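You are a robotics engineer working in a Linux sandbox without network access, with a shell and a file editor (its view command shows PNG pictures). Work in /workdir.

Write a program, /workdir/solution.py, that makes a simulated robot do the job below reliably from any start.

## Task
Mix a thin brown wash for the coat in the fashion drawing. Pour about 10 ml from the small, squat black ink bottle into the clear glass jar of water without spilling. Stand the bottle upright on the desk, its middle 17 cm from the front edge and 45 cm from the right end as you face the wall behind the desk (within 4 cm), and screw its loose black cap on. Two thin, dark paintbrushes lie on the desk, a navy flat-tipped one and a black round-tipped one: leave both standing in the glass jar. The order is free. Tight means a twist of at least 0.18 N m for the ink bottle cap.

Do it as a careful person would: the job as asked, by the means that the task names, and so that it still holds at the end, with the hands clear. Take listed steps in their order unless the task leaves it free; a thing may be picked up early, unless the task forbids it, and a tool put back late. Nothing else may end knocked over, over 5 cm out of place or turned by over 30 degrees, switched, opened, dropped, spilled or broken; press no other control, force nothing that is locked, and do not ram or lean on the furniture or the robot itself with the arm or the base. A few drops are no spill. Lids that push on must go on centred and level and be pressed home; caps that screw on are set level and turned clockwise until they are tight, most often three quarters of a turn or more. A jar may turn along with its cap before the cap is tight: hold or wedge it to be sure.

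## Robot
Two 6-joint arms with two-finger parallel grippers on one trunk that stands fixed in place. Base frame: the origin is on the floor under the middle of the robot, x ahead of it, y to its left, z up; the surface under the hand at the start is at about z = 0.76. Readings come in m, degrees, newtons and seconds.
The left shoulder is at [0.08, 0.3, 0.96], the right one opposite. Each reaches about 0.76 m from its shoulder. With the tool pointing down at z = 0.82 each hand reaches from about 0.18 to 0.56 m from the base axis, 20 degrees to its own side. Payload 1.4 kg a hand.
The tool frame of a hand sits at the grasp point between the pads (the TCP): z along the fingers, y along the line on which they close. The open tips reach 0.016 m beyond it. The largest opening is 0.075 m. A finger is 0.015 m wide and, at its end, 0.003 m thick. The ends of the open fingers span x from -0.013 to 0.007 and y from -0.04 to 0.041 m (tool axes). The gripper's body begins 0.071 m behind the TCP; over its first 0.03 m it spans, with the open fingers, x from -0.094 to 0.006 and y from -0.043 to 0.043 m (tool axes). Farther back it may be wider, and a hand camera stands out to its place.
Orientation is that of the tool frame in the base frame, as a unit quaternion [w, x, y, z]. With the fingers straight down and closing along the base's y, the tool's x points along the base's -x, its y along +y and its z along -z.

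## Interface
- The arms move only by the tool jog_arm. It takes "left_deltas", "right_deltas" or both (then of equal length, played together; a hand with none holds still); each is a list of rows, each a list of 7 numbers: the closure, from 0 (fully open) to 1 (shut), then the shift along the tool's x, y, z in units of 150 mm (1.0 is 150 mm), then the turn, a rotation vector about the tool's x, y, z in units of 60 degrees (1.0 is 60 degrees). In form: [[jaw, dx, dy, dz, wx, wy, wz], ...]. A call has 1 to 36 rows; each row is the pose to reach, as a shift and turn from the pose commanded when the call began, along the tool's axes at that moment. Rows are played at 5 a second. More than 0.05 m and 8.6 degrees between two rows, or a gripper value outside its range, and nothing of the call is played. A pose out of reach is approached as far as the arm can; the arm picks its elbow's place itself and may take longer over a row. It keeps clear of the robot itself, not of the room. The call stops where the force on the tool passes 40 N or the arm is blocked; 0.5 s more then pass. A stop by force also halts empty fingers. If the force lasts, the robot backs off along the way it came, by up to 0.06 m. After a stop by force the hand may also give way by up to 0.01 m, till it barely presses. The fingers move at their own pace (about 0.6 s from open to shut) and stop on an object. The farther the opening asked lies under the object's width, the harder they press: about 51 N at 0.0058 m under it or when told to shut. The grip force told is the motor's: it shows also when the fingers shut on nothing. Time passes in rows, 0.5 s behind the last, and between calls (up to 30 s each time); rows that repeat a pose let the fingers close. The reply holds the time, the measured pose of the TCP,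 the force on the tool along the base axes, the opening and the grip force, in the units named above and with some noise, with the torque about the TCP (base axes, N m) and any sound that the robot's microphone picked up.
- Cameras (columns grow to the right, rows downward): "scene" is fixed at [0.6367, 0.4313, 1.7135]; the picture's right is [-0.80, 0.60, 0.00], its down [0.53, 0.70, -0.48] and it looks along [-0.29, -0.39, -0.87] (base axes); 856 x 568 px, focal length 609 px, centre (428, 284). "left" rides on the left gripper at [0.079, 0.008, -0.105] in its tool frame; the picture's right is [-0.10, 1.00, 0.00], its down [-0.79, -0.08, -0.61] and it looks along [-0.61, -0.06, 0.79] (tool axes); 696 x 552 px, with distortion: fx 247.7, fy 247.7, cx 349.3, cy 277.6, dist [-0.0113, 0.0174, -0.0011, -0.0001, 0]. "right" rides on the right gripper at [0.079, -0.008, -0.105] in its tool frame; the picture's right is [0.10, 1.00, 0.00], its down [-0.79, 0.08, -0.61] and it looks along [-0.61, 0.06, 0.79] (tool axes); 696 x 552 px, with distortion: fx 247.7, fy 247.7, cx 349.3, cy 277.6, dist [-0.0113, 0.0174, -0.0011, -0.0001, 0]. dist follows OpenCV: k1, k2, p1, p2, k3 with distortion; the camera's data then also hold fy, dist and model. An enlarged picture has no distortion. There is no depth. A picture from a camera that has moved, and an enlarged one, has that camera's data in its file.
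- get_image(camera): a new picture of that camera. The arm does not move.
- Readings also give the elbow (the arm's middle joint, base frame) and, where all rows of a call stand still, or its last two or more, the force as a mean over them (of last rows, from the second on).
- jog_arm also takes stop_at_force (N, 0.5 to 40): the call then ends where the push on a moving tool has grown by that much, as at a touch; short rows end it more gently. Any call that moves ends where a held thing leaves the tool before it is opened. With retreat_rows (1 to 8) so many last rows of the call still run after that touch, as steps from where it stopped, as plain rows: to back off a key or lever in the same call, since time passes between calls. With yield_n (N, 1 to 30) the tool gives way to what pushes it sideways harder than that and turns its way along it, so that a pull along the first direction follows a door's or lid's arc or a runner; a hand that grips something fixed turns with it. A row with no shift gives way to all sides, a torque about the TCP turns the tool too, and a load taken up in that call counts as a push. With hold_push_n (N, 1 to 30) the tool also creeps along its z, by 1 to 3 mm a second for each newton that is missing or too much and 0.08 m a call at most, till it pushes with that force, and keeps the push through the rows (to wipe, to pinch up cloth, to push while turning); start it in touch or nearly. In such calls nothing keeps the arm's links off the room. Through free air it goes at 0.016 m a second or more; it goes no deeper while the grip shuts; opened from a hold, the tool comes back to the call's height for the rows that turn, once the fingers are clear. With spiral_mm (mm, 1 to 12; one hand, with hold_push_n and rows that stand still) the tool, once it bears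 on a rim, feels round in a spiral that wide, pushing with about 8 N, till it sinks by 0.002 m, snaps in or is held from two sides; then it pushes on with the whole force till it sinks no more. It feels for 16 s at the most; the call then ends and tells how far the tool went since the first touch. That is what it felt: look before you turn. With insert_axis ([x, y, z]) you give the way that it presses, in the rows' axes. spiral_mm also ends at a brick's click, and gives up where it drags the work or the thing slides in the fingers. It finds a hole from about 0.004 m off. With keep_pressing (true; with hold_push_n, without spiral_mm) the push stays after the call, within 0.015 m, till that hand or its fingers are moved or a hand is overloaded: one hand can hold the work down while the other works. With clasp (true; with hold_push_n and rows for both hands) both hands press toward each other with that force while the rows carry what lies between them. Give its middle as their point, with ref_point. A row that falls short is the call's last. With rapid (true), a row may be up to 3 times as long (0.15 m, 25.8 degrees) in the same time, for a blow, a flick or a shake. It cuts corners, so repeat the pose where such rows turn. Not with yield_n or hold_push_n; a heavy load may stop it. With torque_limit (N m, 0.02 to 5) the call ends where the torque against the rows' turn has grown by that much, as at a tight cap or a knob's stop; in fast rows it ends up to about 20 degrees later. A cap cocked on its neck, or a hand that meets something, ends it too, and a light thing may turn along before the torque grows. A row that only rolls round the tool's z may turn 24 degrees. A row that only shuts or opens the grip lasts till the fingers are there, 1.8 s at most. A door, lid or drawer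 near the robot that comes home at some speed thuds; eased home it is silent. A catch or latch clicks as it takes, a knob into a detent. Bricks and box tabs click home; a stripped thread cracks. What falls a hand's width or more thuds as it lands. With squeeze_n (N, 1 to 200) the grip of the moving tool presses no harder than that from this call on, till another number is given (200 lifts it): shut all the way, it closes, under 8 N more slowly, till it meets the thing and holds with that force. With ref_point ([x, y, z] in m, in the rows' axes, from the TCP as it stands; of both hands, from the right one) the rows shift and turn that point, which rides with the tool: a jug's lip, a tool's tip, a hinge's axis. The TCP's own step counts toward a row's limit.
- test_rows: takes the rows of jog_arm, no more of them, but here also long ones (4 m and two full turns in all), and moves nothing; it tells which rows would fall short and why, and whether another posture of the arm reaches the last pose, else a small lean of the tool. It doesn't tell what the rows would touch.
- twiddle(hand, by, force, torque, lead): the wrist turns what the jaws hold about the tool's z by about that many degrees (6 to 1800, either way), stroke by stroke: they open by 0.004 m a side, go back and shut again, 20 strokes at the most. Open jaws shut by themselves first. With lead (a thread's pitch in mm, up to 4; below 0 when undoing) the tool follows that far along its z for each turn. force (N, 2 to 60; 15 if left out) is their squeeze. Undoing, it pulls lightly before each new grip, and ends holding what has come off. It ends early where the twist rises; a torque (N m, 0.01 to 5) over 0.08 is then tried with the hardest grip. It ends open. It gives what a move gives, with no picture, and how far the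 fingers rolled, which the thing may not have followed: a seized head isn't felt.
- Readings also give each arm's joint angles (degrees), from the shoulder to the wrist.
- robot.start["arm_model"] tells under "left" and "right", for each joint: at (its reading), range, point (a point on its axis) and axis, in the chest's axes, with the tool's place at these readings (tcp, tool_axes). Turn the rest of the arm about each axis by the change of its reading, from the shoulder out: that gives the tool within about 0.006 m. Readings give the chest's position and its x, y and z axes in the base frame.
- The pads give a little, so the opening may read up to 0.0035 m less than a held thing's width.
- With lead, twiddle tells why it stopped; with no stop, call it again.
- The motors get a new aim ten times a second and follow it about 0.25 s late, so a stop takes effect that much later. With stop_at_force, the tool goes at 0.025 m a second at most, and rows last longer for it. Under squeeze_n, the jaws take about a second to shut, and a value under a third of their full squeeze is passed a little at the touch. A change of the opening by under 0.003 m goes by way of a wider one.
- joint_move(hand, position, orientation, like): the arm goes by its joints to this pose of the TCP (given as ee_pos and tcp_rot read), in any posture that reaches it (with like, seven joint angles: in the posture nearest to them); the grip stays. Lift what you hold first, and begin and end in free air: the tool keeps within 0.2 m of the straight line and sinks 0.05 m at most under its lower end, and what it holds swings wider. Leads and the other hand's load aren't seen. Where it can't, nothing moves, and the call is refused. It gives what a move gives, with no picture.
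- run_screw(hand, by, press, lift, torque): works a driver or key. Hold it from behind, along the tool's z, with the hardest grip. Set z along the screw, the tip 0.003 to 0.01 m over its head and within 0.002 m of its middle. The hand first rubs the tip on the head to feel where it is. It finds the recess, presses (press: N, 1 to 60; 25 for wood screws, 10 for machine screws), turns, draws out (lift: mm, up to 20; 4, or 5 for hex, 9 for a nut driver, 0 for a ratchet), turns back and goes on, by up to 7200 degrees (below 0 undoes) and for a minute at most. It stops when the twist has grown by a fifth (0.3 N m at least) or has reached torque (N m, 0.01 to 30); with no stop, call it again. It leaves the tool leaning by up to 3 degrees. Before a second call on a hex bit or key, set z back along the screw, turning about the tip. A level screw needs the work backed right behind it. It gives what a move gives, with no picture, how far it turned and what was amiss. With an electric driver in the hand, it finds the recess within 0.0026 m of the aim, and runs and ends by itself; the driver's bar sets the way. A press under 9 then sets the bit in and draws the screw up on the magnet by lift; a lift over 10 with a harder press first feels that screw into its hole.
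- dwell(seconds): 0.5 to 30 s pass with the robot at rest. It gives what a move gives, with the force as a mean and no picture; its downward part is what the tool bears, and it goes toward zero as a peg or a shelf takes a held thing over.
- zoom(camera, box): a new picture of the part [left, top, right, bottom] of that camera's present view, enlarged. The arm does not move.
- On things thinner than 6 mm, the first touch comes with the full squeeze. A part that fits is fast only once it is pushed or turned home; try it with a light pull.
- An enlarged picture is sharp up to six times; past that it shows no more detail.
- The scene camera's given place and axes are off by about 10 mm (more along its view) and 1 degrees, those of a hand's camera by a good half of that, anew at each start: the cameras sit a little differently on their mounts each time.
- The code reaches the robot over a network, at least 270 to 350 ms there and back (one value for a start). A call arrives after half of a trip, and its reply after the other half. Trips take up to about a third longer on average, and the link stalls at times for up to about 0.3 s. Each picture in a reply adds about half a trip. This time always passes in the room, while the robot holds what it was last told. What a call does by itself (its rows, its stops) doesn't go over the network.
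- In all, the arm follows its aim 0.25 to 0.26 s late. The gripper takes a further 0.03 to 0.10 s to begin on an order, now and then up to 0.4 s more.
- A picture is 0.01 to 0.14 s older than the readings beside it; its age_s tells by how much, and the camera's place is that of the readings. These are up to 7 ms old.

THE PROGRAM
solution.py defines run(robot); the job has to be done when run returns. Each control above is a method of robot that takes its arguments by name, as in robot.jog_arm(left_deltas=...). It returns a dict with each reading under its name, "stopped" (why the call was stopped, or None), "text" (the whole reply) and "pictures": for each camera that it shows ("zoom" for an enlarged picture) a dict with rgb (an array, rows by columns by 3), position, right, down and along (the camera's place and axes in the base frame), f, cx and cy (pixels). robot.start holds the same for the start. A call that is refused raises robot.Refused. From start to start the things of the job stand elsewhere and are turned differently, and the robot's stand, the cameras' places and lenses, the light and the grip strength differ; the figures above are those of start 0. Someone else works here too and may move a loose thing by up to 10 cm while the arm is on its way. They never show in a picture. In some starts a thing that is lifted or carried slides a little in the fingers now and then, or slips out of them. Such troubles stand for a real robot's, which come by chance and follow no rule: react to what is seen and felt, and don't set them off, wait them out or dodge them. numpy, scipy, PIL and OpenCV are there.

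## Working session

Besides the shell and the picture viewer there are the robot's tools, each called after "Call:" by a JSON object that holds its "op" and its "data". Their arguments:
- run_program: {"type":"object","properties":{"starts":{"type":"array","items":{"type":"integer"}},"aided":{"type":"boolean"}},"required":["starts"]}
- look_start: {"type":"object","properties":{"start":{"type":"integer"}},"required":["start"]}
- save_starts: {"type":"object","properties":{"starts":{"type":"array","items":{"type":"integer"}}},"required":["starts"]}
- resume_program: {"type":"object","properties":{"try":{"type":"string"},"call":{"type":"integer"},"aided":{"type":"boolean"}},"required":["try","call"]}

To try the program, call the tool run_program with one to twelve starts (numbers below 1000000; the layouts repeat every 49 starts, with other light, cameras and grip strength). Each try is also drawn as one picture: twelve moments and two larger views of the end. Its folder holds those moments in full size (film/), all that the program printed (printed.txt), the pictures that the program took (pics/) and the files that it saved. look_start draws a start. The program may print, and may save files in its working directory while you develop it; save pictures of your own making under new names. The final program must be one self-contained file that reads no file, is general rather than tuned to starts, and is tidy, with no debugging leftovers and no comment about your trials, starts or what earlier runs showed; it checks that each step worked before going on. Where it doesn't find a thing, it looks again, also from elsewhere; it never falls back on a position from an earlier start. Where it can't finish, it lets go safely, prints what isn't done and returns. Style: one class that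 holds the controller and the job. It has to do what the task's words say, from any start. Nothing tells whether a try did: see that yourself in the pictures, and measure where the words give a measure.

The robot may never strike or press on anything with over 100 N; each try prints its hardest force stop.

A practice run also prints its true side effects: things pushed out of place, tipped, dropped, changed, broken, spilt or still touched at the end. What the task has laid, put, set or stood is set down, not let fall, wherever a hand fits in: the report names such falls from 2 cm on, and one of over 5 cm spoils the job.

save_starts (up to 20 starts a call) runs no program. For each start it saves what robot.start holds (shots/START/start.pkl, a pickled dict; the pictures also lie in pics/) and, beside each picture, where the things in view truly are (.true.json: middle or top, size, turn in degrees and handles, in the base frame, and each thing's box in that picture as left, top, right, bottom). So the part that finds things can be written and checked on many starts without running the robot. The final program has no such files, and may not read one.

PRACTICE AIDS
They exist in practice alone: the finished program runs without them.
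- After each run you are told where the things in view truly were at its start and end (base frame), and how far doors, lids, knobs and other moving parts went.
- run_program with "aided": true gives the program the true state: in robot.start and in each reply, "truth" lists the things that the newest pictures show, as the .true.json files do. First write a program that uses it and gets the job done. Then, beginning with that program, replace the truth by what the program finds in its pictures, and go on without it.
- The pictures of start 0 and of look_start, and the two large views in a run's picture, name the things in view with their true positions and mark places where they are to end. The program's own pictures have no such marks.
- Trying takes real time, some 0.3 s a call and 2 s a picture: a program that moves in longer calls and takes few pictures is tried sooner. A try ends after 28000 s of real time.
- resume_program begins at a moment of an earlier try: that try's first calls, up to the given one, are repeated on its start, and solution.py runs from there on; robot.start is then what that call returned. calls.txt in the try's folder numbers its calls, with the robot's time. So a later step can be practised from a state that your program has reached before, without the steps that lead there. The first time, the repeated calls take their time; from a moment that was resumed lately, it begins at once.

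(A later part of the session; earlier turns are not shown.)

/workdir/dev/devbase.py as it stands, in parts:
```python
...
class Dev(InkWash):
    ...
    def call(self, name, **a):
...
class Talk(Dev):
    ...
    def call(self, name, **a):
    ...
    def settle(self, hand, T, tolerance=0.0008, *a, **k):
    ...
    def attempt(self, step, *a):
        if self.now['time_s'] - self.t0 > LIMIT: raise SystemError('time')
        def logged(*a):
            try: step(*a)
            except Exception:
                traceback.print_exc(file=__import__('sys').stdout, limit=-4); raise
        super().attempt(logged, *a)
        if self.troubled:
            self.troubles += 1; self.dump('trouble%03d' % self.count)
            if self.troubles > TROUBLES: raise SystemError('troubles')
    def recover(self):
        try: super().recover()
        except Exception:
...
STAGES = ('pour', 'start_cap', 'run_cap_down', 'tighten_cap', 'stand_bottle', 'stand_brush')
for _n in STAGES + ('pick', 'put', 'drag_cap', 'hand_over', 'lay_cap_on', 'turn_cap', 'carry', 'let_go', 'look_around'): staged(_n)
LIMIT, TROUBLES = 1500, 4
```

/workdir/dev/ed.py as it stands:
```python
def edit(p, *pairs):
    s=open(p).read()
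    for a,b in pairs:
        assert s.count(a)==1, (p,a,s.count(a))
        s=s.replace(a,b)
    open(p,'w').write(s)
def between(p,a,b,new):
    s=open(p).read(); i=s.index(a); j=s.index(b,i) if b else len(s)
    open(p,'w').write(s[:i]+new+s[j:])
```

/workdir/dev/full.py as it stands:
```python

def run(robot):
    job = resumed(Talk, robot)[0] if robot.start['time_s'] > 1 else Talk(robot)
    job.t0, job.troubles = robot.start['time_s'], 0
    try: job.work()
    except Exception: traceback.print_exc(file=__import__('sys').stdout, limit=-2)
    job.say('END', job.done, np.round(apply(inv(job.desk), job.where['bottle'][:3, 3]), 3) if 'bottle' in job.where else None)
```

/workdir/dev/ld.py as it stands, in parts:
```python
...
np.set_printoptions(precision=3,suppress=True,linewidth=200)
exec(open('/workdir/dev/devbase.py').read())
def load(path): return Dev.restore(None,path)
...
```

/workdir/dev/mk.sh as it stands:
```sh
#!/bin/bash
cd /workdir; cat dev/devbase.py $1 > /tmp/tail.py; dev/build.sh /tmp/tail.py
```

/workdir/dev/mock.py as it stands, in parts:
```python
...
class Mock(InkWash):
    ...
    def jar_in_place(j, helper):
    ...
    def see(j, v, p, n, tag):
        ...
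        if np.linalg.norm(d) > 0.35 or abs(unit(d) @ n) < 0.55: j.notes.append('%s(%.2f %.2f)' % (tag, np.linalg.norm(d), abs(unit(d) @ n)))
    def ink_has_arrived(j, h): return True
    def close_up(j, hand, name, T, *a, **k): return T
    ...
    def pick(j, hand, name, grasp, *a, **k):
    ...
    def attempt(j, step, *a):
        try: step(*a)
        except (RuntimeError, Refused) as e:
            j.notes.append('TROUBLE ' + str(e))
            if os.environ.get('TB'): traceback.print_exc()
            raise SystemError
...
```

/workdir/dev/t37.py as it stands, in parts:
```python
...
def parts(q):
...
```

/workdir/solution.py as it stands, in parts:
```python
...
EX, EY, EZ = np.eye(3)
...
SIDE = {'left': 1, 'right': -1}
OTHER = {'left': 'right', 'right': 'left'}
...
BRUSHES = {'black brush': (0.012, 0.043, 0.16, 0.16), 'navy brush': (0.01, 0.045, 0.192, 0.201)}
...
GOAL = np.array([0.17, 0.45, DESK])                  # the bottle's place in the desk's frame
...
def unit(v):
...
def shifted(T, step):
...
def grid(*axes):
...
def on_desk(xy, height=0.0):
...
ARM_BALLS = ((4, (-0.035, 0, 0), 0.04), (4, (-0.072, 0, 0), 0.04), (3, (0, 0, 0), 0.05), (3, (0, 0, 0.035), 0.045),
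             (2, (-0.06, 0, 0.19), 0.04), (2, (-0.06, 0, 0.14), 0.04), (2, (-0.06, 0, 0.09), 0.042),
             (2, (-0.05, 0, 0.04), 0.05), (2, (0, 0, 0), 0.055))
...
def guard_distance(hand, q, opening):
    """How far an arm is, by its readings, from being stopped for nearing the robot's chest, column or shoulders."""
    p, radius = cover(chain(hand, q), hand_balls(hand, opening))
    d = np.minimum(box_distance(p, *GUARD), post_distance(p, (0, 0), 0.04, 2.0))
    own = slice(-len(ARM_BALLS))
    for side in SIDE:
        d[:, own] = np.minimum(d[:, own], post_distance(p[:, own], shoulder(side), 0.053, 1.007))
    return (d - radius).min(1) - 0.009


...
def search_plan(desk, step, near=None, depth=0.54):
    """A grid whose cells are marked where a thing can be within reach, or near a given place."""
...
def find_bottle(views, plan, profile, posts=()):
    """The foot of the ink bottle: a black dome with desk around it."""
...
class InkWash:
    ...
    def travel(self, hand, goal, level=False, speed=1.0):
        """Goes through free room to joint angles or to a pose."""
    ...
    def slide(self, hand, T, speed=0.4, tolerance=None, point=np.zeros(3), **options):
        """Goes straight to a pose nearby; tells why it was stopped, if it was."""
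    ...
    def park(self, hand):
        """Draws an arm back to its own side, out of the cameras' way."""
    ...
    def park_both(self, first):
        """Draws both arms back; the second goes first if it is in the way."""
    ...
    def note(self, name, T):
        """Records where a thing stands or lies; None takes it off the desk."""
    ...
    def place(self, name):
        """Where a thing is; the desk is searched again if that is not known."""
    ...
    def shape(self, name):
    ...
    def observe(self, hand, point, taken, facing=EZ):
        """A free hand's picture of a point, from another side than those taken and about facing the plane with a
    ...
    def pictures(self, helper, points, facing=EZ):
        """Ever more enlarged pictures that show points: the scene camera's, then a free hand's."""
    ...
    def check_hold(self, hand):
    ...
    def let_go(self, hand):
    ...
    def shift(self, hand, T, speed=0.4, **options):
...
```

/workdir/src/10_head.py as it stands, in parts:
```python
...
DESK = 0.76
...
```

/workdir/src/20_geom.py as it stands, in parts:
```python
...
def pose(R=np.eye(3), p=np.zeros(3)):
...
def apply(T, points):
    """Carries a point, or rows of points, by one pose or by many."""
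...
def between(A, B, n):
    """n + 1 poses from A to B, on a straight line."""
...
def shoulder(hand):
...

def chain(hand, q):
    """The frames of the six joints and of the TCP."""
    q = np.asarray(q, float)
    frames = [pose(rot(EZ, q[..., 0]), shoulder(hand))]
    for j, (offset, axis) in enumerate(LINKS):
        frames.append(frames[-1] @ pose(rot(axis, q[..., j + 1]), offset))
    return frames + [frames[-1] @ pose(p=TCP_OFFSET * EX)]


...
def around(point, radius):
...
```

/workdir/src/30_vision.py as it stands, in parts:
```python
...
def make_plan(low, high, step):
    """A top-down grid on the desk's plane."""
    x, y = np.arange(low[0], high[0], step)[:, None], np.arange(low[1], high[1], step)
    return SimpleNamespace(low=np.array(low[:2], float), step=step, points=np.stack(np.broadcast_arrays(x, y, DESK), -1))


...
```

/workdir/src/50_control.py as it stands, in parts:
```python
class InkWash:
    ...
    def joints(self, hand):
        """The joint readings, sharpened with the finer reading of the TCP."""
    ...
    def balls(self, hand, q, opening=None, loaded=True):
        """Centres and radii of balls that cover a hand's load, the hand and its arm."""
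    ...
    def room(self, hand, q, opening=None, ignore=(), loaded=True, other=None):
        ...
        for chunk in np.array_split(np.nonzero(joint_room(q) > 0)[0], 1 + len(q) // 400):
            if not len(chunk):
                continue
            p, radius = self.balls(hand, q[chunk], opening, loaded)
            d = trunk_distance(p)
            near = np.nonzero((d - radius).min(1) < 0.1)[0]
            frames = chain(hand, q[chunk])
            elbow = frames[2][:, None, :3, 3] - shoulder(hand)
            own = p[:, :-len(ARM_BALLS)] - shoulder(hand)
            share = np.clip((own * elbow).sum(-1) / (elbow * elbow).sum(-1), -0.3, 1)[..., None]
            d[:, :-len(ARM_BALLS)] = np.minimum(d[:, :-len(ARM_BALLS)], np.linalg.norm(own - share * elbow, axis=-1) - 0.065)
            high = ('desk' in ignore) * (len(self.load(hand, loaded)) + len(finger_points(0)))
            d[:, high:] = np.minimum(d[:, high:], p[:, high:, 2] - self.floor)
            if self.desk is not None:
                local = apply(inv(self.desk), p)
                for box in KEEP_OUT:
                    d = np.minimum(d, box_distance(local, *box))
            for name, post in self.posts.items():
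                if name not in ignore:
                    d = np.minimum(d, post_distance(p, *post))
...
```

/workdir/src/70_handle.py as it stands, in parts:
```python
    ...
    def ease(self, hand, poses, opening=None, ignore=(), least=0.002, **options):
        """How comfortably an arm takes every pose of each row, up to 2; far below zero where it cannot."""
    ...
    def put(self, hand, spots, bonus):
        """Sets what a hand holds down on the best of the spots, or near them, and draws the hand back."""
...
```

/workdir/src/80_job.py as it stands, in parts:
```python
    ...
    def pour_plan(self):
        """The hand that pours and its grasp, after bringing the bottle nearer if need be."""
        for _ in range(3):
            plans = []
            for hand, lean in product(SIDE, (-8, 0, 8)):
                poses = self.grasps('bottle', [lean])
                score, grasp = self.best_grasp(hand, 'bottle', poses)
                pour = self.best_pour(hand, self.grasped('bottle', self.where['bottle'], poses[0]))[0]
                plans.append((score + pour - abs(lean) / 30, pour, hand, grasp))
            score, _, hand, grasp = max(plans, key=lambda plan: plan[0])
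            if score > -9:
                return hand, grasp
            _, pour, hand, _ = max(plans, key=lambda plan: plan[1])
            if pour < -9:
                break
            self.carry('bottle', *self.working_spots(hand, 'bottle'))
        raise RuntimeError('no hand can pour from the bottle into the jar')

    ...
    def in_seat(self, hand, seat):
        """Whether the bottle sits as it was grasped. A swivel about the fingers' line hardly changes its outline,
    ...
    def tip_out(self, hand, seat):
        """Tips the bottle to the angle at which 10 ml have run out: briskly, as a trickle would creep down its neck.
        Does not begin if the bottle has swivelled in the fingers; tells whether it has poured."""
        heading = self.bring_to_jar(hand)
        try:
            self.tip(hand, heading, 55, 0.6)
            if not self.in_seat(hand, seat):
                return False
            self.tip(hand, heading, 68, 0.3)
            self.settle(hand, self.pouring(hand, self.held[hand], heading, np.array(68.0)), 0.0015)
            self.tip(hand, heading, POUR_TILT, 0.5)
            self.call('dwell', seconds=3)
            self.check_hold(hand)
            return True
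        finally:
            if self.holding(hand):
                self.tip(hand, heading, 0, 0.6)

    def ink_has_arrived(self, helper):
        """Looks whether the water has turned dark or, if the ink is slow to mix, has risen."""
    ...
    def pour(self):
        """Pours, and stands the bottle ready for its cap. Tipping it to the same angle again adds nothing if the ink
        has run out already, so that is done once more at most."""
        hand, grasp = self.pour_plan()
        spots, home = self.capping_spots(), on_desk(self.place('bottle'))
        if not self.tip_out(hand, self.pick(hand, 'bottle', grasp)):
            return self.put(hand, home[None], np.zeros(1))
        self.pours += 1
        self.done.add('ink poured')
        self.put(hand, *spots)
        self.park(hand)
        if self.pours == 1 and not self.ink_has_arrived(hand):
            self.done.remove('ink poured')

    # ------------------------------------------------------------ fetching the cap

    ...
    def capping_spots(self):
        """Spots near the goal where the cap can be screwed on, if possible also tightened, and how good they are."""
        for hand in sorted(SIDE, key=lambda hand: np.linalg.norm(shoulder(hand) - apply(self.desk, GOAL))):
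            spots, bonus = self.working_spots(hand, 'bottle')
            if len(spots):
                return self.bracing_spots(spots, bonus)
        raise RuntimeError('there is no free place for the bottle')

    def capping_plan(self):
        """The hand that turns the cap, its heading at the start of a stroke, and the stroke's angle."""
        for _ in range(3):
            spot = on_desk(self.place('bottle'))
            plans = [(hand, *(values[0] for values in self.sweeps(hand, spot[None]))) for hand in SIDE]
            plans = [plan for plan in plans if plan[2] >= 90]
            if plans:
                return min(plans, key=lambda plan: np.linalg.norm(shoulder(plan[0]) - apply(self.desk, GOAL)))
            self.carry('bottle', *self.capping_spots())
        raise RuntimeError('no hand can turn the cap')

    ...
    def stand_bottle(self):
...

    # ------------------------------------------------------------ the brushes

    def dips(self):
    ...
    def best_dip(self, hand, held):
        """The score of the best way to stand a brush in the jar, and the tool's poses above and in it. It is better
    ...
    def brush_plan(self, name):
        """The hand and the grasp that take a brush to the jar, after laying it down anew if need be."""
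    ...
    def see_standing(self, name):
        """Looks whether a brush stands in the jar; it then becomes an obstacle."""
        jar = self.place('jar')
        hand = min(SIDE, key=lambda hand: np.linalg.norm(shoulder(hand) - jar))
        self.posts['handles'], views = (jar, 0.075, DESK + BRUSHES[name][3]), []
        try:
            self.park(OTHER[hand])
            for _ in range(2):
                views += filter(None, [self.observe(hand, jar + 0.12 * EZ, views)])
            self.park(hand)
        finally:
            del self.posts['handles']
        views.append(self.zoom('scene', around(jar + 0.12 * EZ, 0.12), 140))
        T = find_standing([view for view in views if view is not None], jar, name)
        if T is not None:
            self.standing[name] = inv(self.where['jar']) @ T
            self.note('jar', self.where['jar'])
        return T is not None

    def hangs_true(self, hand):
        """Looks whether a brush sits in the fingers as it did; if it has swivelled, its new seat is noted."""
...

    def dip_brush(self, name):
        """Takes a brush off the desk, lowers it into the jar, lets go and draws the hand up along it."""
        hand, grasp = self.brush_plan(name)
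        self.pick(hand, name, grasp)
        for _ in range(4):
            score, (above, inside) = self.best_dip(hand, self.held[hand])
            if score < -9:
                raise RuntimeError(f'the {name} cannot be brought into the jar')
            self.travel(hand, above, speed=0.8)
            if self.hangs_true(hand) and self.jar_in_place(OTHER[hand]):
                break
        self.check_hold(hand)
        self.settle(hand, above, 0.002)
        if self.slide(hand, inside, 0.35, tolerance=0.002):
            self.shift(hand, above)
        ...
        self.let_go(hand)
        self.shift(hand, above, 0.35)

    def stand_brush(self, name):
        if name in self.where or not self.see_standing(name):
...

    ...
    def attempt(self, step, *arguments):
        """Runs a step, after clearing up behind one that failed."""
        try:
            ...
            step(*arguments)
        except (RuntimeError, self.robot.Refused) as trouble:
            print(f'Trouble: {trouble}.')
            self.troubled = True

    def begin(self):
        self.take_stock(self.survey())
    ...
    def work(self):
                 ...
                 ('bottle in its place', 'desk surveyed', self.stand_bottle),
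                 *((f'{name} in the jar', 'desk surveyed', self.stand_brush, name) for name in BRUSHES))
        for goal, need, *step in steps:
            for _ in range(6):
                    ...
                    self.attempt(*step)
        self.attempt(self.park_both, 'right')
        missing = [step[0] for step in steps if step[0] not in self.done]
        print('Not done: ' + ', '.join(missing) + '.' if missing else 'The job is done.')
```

```bash
cd /workdir && python3 - <<'E'
import sys; sys.path.insert(0,'dev')
from ed import *
between('src/80_job.py', '    def dip_brush', '    def stand_brush', '''    def hang_over_jar(self, hand, name):
        """Brings a brush over the jar's mouth; gives the tool's poses there and in the jar."""
        for _ in range(4):
            score, (above, inside) = self.best_dip(hand, self.held[hand])
            if score < -9:
                break
            self.travel(hand, above, speed=0.8)
            if self.hangs_true(hand) and self.jar_in_place(OTHER[hand]):
                self.check_hold(hand)
                return above, inside
        raise RuntimeError(f'the {name} cannot be brought over the jar')

    def dip_brush(self, name):
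        """Takes a brush off the desk, lowers it into the jar, lets go and draws the hand up along it."""
        hand, grasp = self.brush_plan(name)
        self.pick(hand, name, grasp)
        above, inside = self.hang_over_jar(hand, name)
        self.settle(hand, above, 0.002)
        if self.slide(hand, inside, 0.35, tolerance=0.002):
            self.shift(hand, above)
            raise RuntimeError(f'the {name} does not go into the jar')
        self.let_go(hand)
        self.shift(hand, above, 0.35)

''')
edit('src/80_job.py', ('''    # ------------------------------------------------------------ the brushes
''', '''    def check_bottle(self):
        """Looks whether the bottle has stayed in its place, and puts it back if it has been moved."""
        before = self.place('bottle')
        self.park_both('right')
        for views in self.pictures(self.nearer(before), around(before + 0.03 * EZ, 0.025)):
            foot = find_bottle(views, search_plan(self.desk, 0.002, before), self.shape('bottle'))
            if foot is not None:
                if np.linalg.norm(foot - before) > 0.006:
                    self.note('bottle', pose(p=foot))
                self.stand_bottle()
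                return self.done.add('bottle seen in its place')
        raise RuntimeError('the bottle is not where it was')

    # ------------------------------------------------------------ the brushes
'''), ('''        jar = self.place('jar')
        hand = min(SIDE, key=lambda hand: np.linalg.norm(shoulder(hand) - jar))
''', '''        jar = self.place('jar')
        hand = nearer_hand(jar)
'''), ('''        for hand in sorted(SIDE, key=lambda hand: np.linalg.norm(shoulder(hand) - apply(self.desk, GOAL))):
''', '''        near = nearer_hand(apply(self.desk, GOAL))
        for hand in (near, OTHER[near]):
'''), ('''                return min(plans, key=lambda plan: np.linalg.norm(shoulder(plan[0]) - apply(self.desk, GOAL)))
''', '''                return max(plans, key=lambda plan: plan[0] == nearer_hand(apply(self.desk, GOAL)))
'''), ("self.nearer(before)", "nearer_hand(before)"),
('''                 *((f'{name} in the jar', 'desk surveyed', self.stand_brush, name) for name in BRUSHES))
''', '''                 *((f'{name} in the jar', 'desk surveyed', self.stand_brush, name) for name in BRUSHES),
                 ('bottle seen in its place', 'bottle in its place', self.check_bottle))
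'''))
edit('src/20_geom.py', ('''def chain(hand, q):''', '''def nearer_hand(point):
    return 'left' if point[1] > 0 else 'right'


def chain(hand, q):'''))
edit('dev/mock.py', ("    def ink_has_arrived(j, h)", "    def check_bottle(j): j.park_both('right'); p = j.place('bottle') + 0.03 * EZ; j.see(j.observe(nearer_hand(p), p, []), p, EZ, 'b'); j.done.add('seen')\n    def ink_has_arrived(j, h)"))
edit('dev/devbase.py', ("'carry', 'let_go', 'look_around'", "'carry', 'let_go', 'look_around', 'check_bottle', 'observe'"))
E
dev/build.sh; awk 'length>120 {print FILENAME":"FNR": "length}' solution.py | wc -l; awk 'length>120 {print FNR": "$0}' solution.py; python3 - <<'E'
import re,ast
s=open('/workdir/solution.py').read(); t=ast.parse(s)
names=[n.name for n in ast.walk(t) if isinstance(n,ast.FunctionDef)]+[x.id for n in t.body if isinstance(n,ast.Assign) for tt in n.targets for x in ast.walk(tt) if isinstance(x,ast.Name)]
print([n for n in names if len(re.findall(r'\b'+n+r'\b',s))<2])
E
```

```text
built
9
75: THROW = 0.005                                        # the lip stays short of the jar's middle, as the stream falls forward
426:     return SimpleNamespace(low=np.array(low[:2], float), step=step, points=np.stack(np.broadcast_arrays(x, y, DESK), -1))
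473:     for i, j in zip(*grid(np.arange(half, mask.shape[0] - half, stride), np.arange(half, mask.shape[1] - half, stride))):
649:             parts.append((places, *(np.tile(v, (len(places), 1)) for v in (n, way, (b - a)[0] * way + (b - a)[1] * EZ))))
968:         others, other_radii = self.balls(OTHER[hand], self.joints(OTHER[hand]) if other is None else other, None, loaded)
979:             d[:, :-len(ARM_BALLS)] = np.minimum(d[:, :-len(ARM_BALLS)], np.linalg.norm(own - share * elbow, axis=-1) - 0.065)
1107:         self.jaw[hand], self.press[hand], self.aim[hand], self.command[hand] = jaws[-1], forces[-1], aims[-1], commands[-1]
1499:         sight, far = unit(np.c_[self.random.normal(0, 0.8, (n, 2)), -np.ones(n)]), 0.2 + 0.4 * self.random.random(n) ** 2
1902:         score = self.ease(hand, np.stack([waits, shifted(poses, 0.015 * EZ), poses, ends], 1), 0, ('desk', 'other', 'cap'))
['__init__']
```

```bash
cd /workdir && for d in runs/02[0-9]_* runs/031_*; do echo -n "$(basename $d): "; grep -h "close .* held\|> p[ui]" $d/printed.txt | grep -v brush | sed -E 's/.*> (pick|put).*/\1/; s/.*close (left|right) (bottle|cap) held sup ([0-9.]+) \[ *([-0-9.]+) +([-0-9.]+) +([-0-9.]+) *\].*/\2(\4,\6)/' | sed 's/bottle/b/; s/cap/c/' | tr '\n' ' ' | cut -c1-260; echo; done
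```

```text
020_start4: pick b(1.3,0.2) b(1.1,0.8) b(1.2,0.4) 

021_start4: 
022_start4: 
023_start4: 
024_start4: 
025_start4: 
026_start4: 
027_start4: pick c(0.9,0.1) c(2.3,-0.4) c(0.3,-0.1) put c(0.5,6.5) pick c(-0.6,-1.4) 

028_start23: 
029_start50: pick b(-0.3,-0.2) put b(0.1,-0.3) pick b(1.3,0.9) b(-0.,-0.) put b(-0.,0.1) pick pick c(-2.3,1.9) c(3.4,-0.5) c(1.3,-0.3) c(-0.3,5.4) pick b(-0.3,0.4) put b(-0.1,0.1) 

029_start51: pick b(2.1,0.5) b(-0.3,0.6) put b(0.1,-0.2) pick c(1.4,0.8) c(0.7,-0.1) c(0.1,-0.) c(-2.3,2.7) put c(-0.2,-0.1) put c(-0.3,0.1) put c(-0.3,0.2) put c(-0.4,0.4) 

029_start54: 
029_start59: pick b(-0.2,-0.3) b(0.3,-0.4) put b(0.,-0.1) pick c(0.9,-0.9) c(0.4,-0.1) c(0.1,-0.) c(0.4,5.6) 

029_start64: 
029_start72: pick b(-1.2,0.1) b(0.,-0.3) put b(-0.2,0.4) pick c(-0.7,1.2) c(-0.1,0.1) c(0.1,-0.) c(-2.8,1.1) 

029_start74: pick b(-1.6,-0.2) b(-0.5,1.1) put b(0.,0.) pick c(-2.5,1.4) c(2.9,-0.5) c(0.5,-0.2) c(-1.3,7.4) 

029_start81: pick b(-0.5,0.4) put put b(-0.2,0.2) pick pick pick 

029_start92: pick b(0.1,0.6) b(-0.3,0.3) put b(0.1,-0.1) pick c(-2.6,0.9) c(2.8,-0.5) c(0.4,-0.1) put c(-4.5,3.3) pick c(-1.2,-0.9) c(-0.3,0.4) put c(-0.4,-0.3) put c(0.2,-0.2) put c(-0.1,0.1) put c(-0.,-0.) 

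029_start96: pick b(-1.2,-0.5) b(-0.4,0.8) put b(0.,0.1) pick c(0.6,0.2) c(0.8,-0.1) c(0.2,-0.) c(2.,6.3) pick b(0.8,0.2) put b(-0.1,-0.) 

031_start100: 
031_start102: pick b(-0.2,0.9) b(0.,-0.1) put b(-0.1,0.2) pick c(-0.6,0.2) c(1.7,-0.) c(0.1,-0.) put c(-1.5,6.) pick c(0.8,-1.1) c(-0.2,0.2) 

031_start103: pick b(-0.2,0.3) put b(-0.4,-0.) pick b(-0.3,0.4) b(0.2,-0.3) put b(-0.1,0.3) pick c(-0.2,0.6) c(0.4,-0.) c(0.1,-0.) c(-0.8,3.9) pick b(1.6,-1.4) put b(-4.1,2.1) 

031_start113: pick b(1.2,-0.1) b(0.2,-0.4) put b(-0.5,0.8) pick c(-2.,0.4) c(2.2,-0.2) c(0.6,-0.1) c(-2.4,3.9) 

031_start123: pick b(0.9,0.8) b(-0.1,0.) put b(-0.,0.1) pick c(1.3,0.2) c(0.8,-0.1) c(0.1,-0.) c(-0.3,5.3) put 

031_start126: pick b(-0.1,0.2) put b(-0.4,0.) pick b(0.4,0.4) b(-0.4,1.) put b(-0.,0.1) pick c(-0.9,-0.) c(3.2,-0.7) c(0.5,-0.1) c(0.4,3.5) pick b(-0.1,-0.1) put b(-0.,-0.) 

031_start130: pick b(-0.5,0.3) b(-0.,0.3) put b(0.,0.2) pick c(-3.3,0.5) c(1.5,-0.2) c(0.3,-0.1) put c(0.7,6.8) pick c(0.1,-0.9) c(-0.5,0.6) pick b(-2.1,0.) put b(-0.4,-13.2) put 

031_start141: pick b(-0.1,-0.2) b(-0.2,0.3) put b(0.2,-0.3) pick c(-0.8,0.1) c(-0.8,0.2) c(-0.,-0.) put c(-0.5,4.9) pick c(1.7,-0.8) c(-0.2,0.2) put 
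```

```bash
cd /workdir && python3 - <<'E'
import sys; sys.path.insert(0,'dev')
from ed import *
edit('src/80_job.py', ('''        Does not begin if the bottle has swivelled in the fingers; tells whether it has poured."""''',
 '''        Does not begin if the bottle has swivelled in the fingers; tells whether it has sat well to the end."""'''),
('''            self.call('dwell', seconds=3)
            self.check_hold(hand)
            return True
''', '''            self.call('dwell', seconds=3)
            self.pours += 1
            return self.in_seat(hand, seat)
'''))
between('src/80_job.py', '        spots, home = self.capping_spots()', '    # ------------------------------------------------------------ fetching', '''        spots, before = self.capping_spots(), self.pours
        home = on_desk(self.place('bottle'))[None], np.zeros(1)
        if self.tip_out(hand, self.pick(hand, 'bottle', grasp)) or self.pours > 1:
            self.done.add('ink poured')
        self.put(hand, *spots if 'ink poured' in self.done else home)
        self.park(hand)
        if self.pours == 1 and 'ink poured' in self.done and not self.ink_has_arrived(hand):
            self.done.remove('ink poured')

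''')
edit('src/80_job.py', ("spots, before = self.capping_spots(), self.pours\n        home = on_desk(self.place('bottle'))[None], np.zeros(1)\n", "spots, home = self.capping_spots(), (on_desk(self.place('bottle'))[None], np.zeros(1))\n"),
 ("self.put(hand, *spots if 'ink poured' in self.done else home)", "self.put(hand, *(spots if 'ink poured' in self.done else home))"),
 ("        except (RuntimeError, self.robot.Refused) as trouble:", "        except (RuntimeError, ValueError, LookupError, cv2.error, self.robot.Refused) as trouble:"),
 ("        self.attempt(self.park_both, 'right')\n", "        for _ in range(3):\n            if self.attempt(self.park_both, 'right'):\n                break\n"),
 ('''        """Runs a step, after clearing up behind one that failed."""''', '''        """Runs a step, after clearing up behind one that failed; tells whether it went without trouble."""'''),
 ("            self.troubled = True\n", "            self.troubled = True\n        return not self.troubled\n"),
 ('''        score = self.ease(hand, np.stack([waits, shifted(poses, 0.015 * EZ), poses, ends], 1), 0, ('desk', 'other', 'cap'))
''', '''        stops = np.stack([waits, shifted(poses, 0.015 * EZ), poses, ends], 1)
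        score = self.ease(hand, stops, 0, ('desk', 'other', 'cap'))
'''))
edit('dev/devbase.py', ("            if self.troubles > TROUBLES: raise SystemError('troubles')\n", "            if self.troubles > TROUBLES: raise SystemError('troubles')\n        return not self.troubled\n"))
edit('dev/mock.py', ("        try: step(*a)\n", "        try: step(*a); return True\n"))
edit('src/10_head.py', ("# the lip stays short of the jar's middle, as the stream falls forward", "# the lip stays so far short of the jar's middle"))
edit('src/30_vision.py', ('''    x, y = np.arange(low[0], high[0], step)[:, None], np.arange(low[1], high[1], step)
    return SimpleNamespace(low=np.array(low[:2], float), step=step, points=np.stack(np.broadcast_arrays(x, y, DESK), -1))
''', '''    axes = np.arange(low[0], high[0], step)[:, None], np.arange(low[1], high[1], step), DESK
    return SimpleNamespace(low=np.array(low[:2], float), step=step, points=np.stack(np.broadcast_arrays(*axes), -1))
'''), ("    for i, j in zip(*grid(np.arange(half, mask.shape[0] - half, stride), np.arange(half, mask.shape[1] - half, stride))):", "    for i, j in product(*(range(half, size - half, stride) for size in mask.shape)):"))
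edit('src/42_things.py', ('''            parts.append((places, *(np.tile(v, (len(places), 1)) for v in (n, way, (b - a)[0] * way + (b - a)[1] * EZ))))
''', '''            tangent = (b - a)[0] * way + (b - a)[1] * EZ
            parts.append((places, *(np.tile(v, (len(places), 1)) for v in (n, way, tangent))))
'''))
edit('src/50_control.py', ('''        others, other_radii = self.balls(OTHER[hand], self.joints(OTHER[hand]) if other is None else other, None, loaded)
''', '''        other = self.joints(OTHER[hand]) if other is None else other
        others, other_radii = self.balls(OTHER[hand], other, None, loaded)
'''), ('''            own = p[:, :-len(ARM_BALLS)] - shoulder(hand)
            share = np.clip((own * elbow).sum(-1) / (elbow * elbow).sum(-1), -0.3, 1)[..., None]
            d[:, :-len(ARM_BALLS)] = np.minimum(d[:, :-len(ARM_BALLS)], np.linalg.norm(own - share * elbow, axis=-1) - 0.065)
''', '''            own = slice(-len(ARM_BALLS))
            out = p[:, own] - shoulder(hand)
            share = np.clip((out * elbow).sum(-1) / (elbow * elbow).sum(-1), -0.3, 1)[..., None]
            d[:, own] = np.minimum(d[:, own], np.linalg.norm(out - share * elbow, axis=-1) - 0.065)
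'''), ('''        self.jaw[hand], self.press[hand], self.aim[hand], self.command[hand] = jaws[-1], forces[-1], aims[-1], commands[-1]
''', '''        self.jaw[hand], self.press[hand] = jaws[-1], forces[-1]
        self.aim[hand], self.command[hand] = aims[-1], commands[-1]
'''))
edit('src/70_handle.py', ('''        sight, far = unit(np.c_[self.random.normal(0, 0.8, (n, 2)), -np.ones(n)]), 0.2 + 0.4 * self.random.random(n) ** 2
''', '''        sight = unit(np.c_[self.random.normal(0, 0.8, (n, 2)), -np.ones(n)])
        far = 0.2 + 0.4 * self.random.random(n) ** 2
'''))
E
sed -n '/def tip_out/,/fetching the cap/p' src/80_job.py; dev/build.sh;  awk 'length>120 {print FNR": "$0}' solution.py
```

```text
    def tip_out(self, hand, seat):
        """Tips the bottle to the angle at which 10 ml have run out: briskly, as a trickle would creep down its neck.
        Does not begin if the bottle has swivelled in the fingers; tells whether it has sat well to the end."""
        heading = self.bring_to_jar(hand)
        try:
            self.tip(hand, heading, 55, 0.6)
            if not self.in_seat(hand, seat):
                return False
            self.tip(hand, heading, 68, 0.3)
            self.settle(hand, self.pouring(hand, self.held[hand], heading, np.array(68.0)), 0.0015)
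            self.tip(hand, heading, POUR_TILT, 0.5)
            self.call('dwell', seconds=3)
            self.pours += 1
            return self.in_seat(hand, seat)
        finally:
            if self.holding(hand):
                self.tip(hand, heading, 0, 0.6)

    def ink_has_arrived(self, helper):
        """Looks whether the water has turned dark or, if the ink is slow to mix, has risen."""
        for views in self.jar_pictures(helper):
            T, support = fit_shape(views, pose(p=self.surface()), SURFACE, (0, 0, 0, 0.5, 0.5, 5), 0.006, 'pale', 0.06)
            inky = find_inky_water(views, search_plan(self.desk, 0.002, self.surface()), self.level)
            if inky is not None or (support > 0.35 and T[2, 3] > self.level + 0.0006):
                return True
        return False

    def pour(self):
        """Pours, and stands the bottle ready for its cap. Tipping it to the same angle again adds nothing if the ink
        has run out already, so that is done once more at most."""
        hand, grasp = self.pour_plan()
        spots, home = self.capping_spots(), (on_desk(self.place('bottle'))[None], np.zeros(1))
        if self.tip_out(hand, self.pick(hand, 'bottle', grasp)) or self.pours > 1:
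            self.done.add('ink poured')
        self.put(hand, *(spots if 'ink poured' in self.done else home))
        self.park(hand)
        if self.pours == 1 and 'ink poured' in self.done and not self.ink_has_arrived(hand):
            self.done.remove('ink poured')

    # ------------------------------------------------------------ fetching the cap
built
```

```bash
cd /workdir && dev/mk.sh dev/full.py && cd dev && export OMP_NUM_THREADS=1 && (python3 mock.py 31 18 > /tmp/m0.txt &  python3 mock.py 41 45 > /tmp/m1.txt; wait); cat /tmp/m0.txt /tmp/m1.txt
```

```text
built
Not done: bottle seen in its place.
31 9 bottle:r8 cap:l47(q3=40) brace1.0r bottle:r0 black :l10 navy b:r0 h(0.45 0.11) j(0.53 0.65) calls 171 T 530 cpu 19 [-0. -0.]
Not done: bottle seen in its place.
18 9 bottle:r8 cap:l43 brace1.3r bottle:r42 black :l10 navy b:r0 calls 170 T 537 cpu 21 [-0.  0.]
Not done: bottle seen in its place.
41 9 bottle:r49 bottle:r8 cap:l40 brace1.1l bottle:r30 black :l0 navy b:l0(q3=41) calls 187 T 563 cpu 18 [-0. -1.]
Not done: bottle seen in its place.
45 9 bottle:r8 cap:l43 brace0.9r bottle:r0 black :l0 navy b:l0 navy b:l0 calls 182 T 524 cpu 44 [-0. -0.]
```

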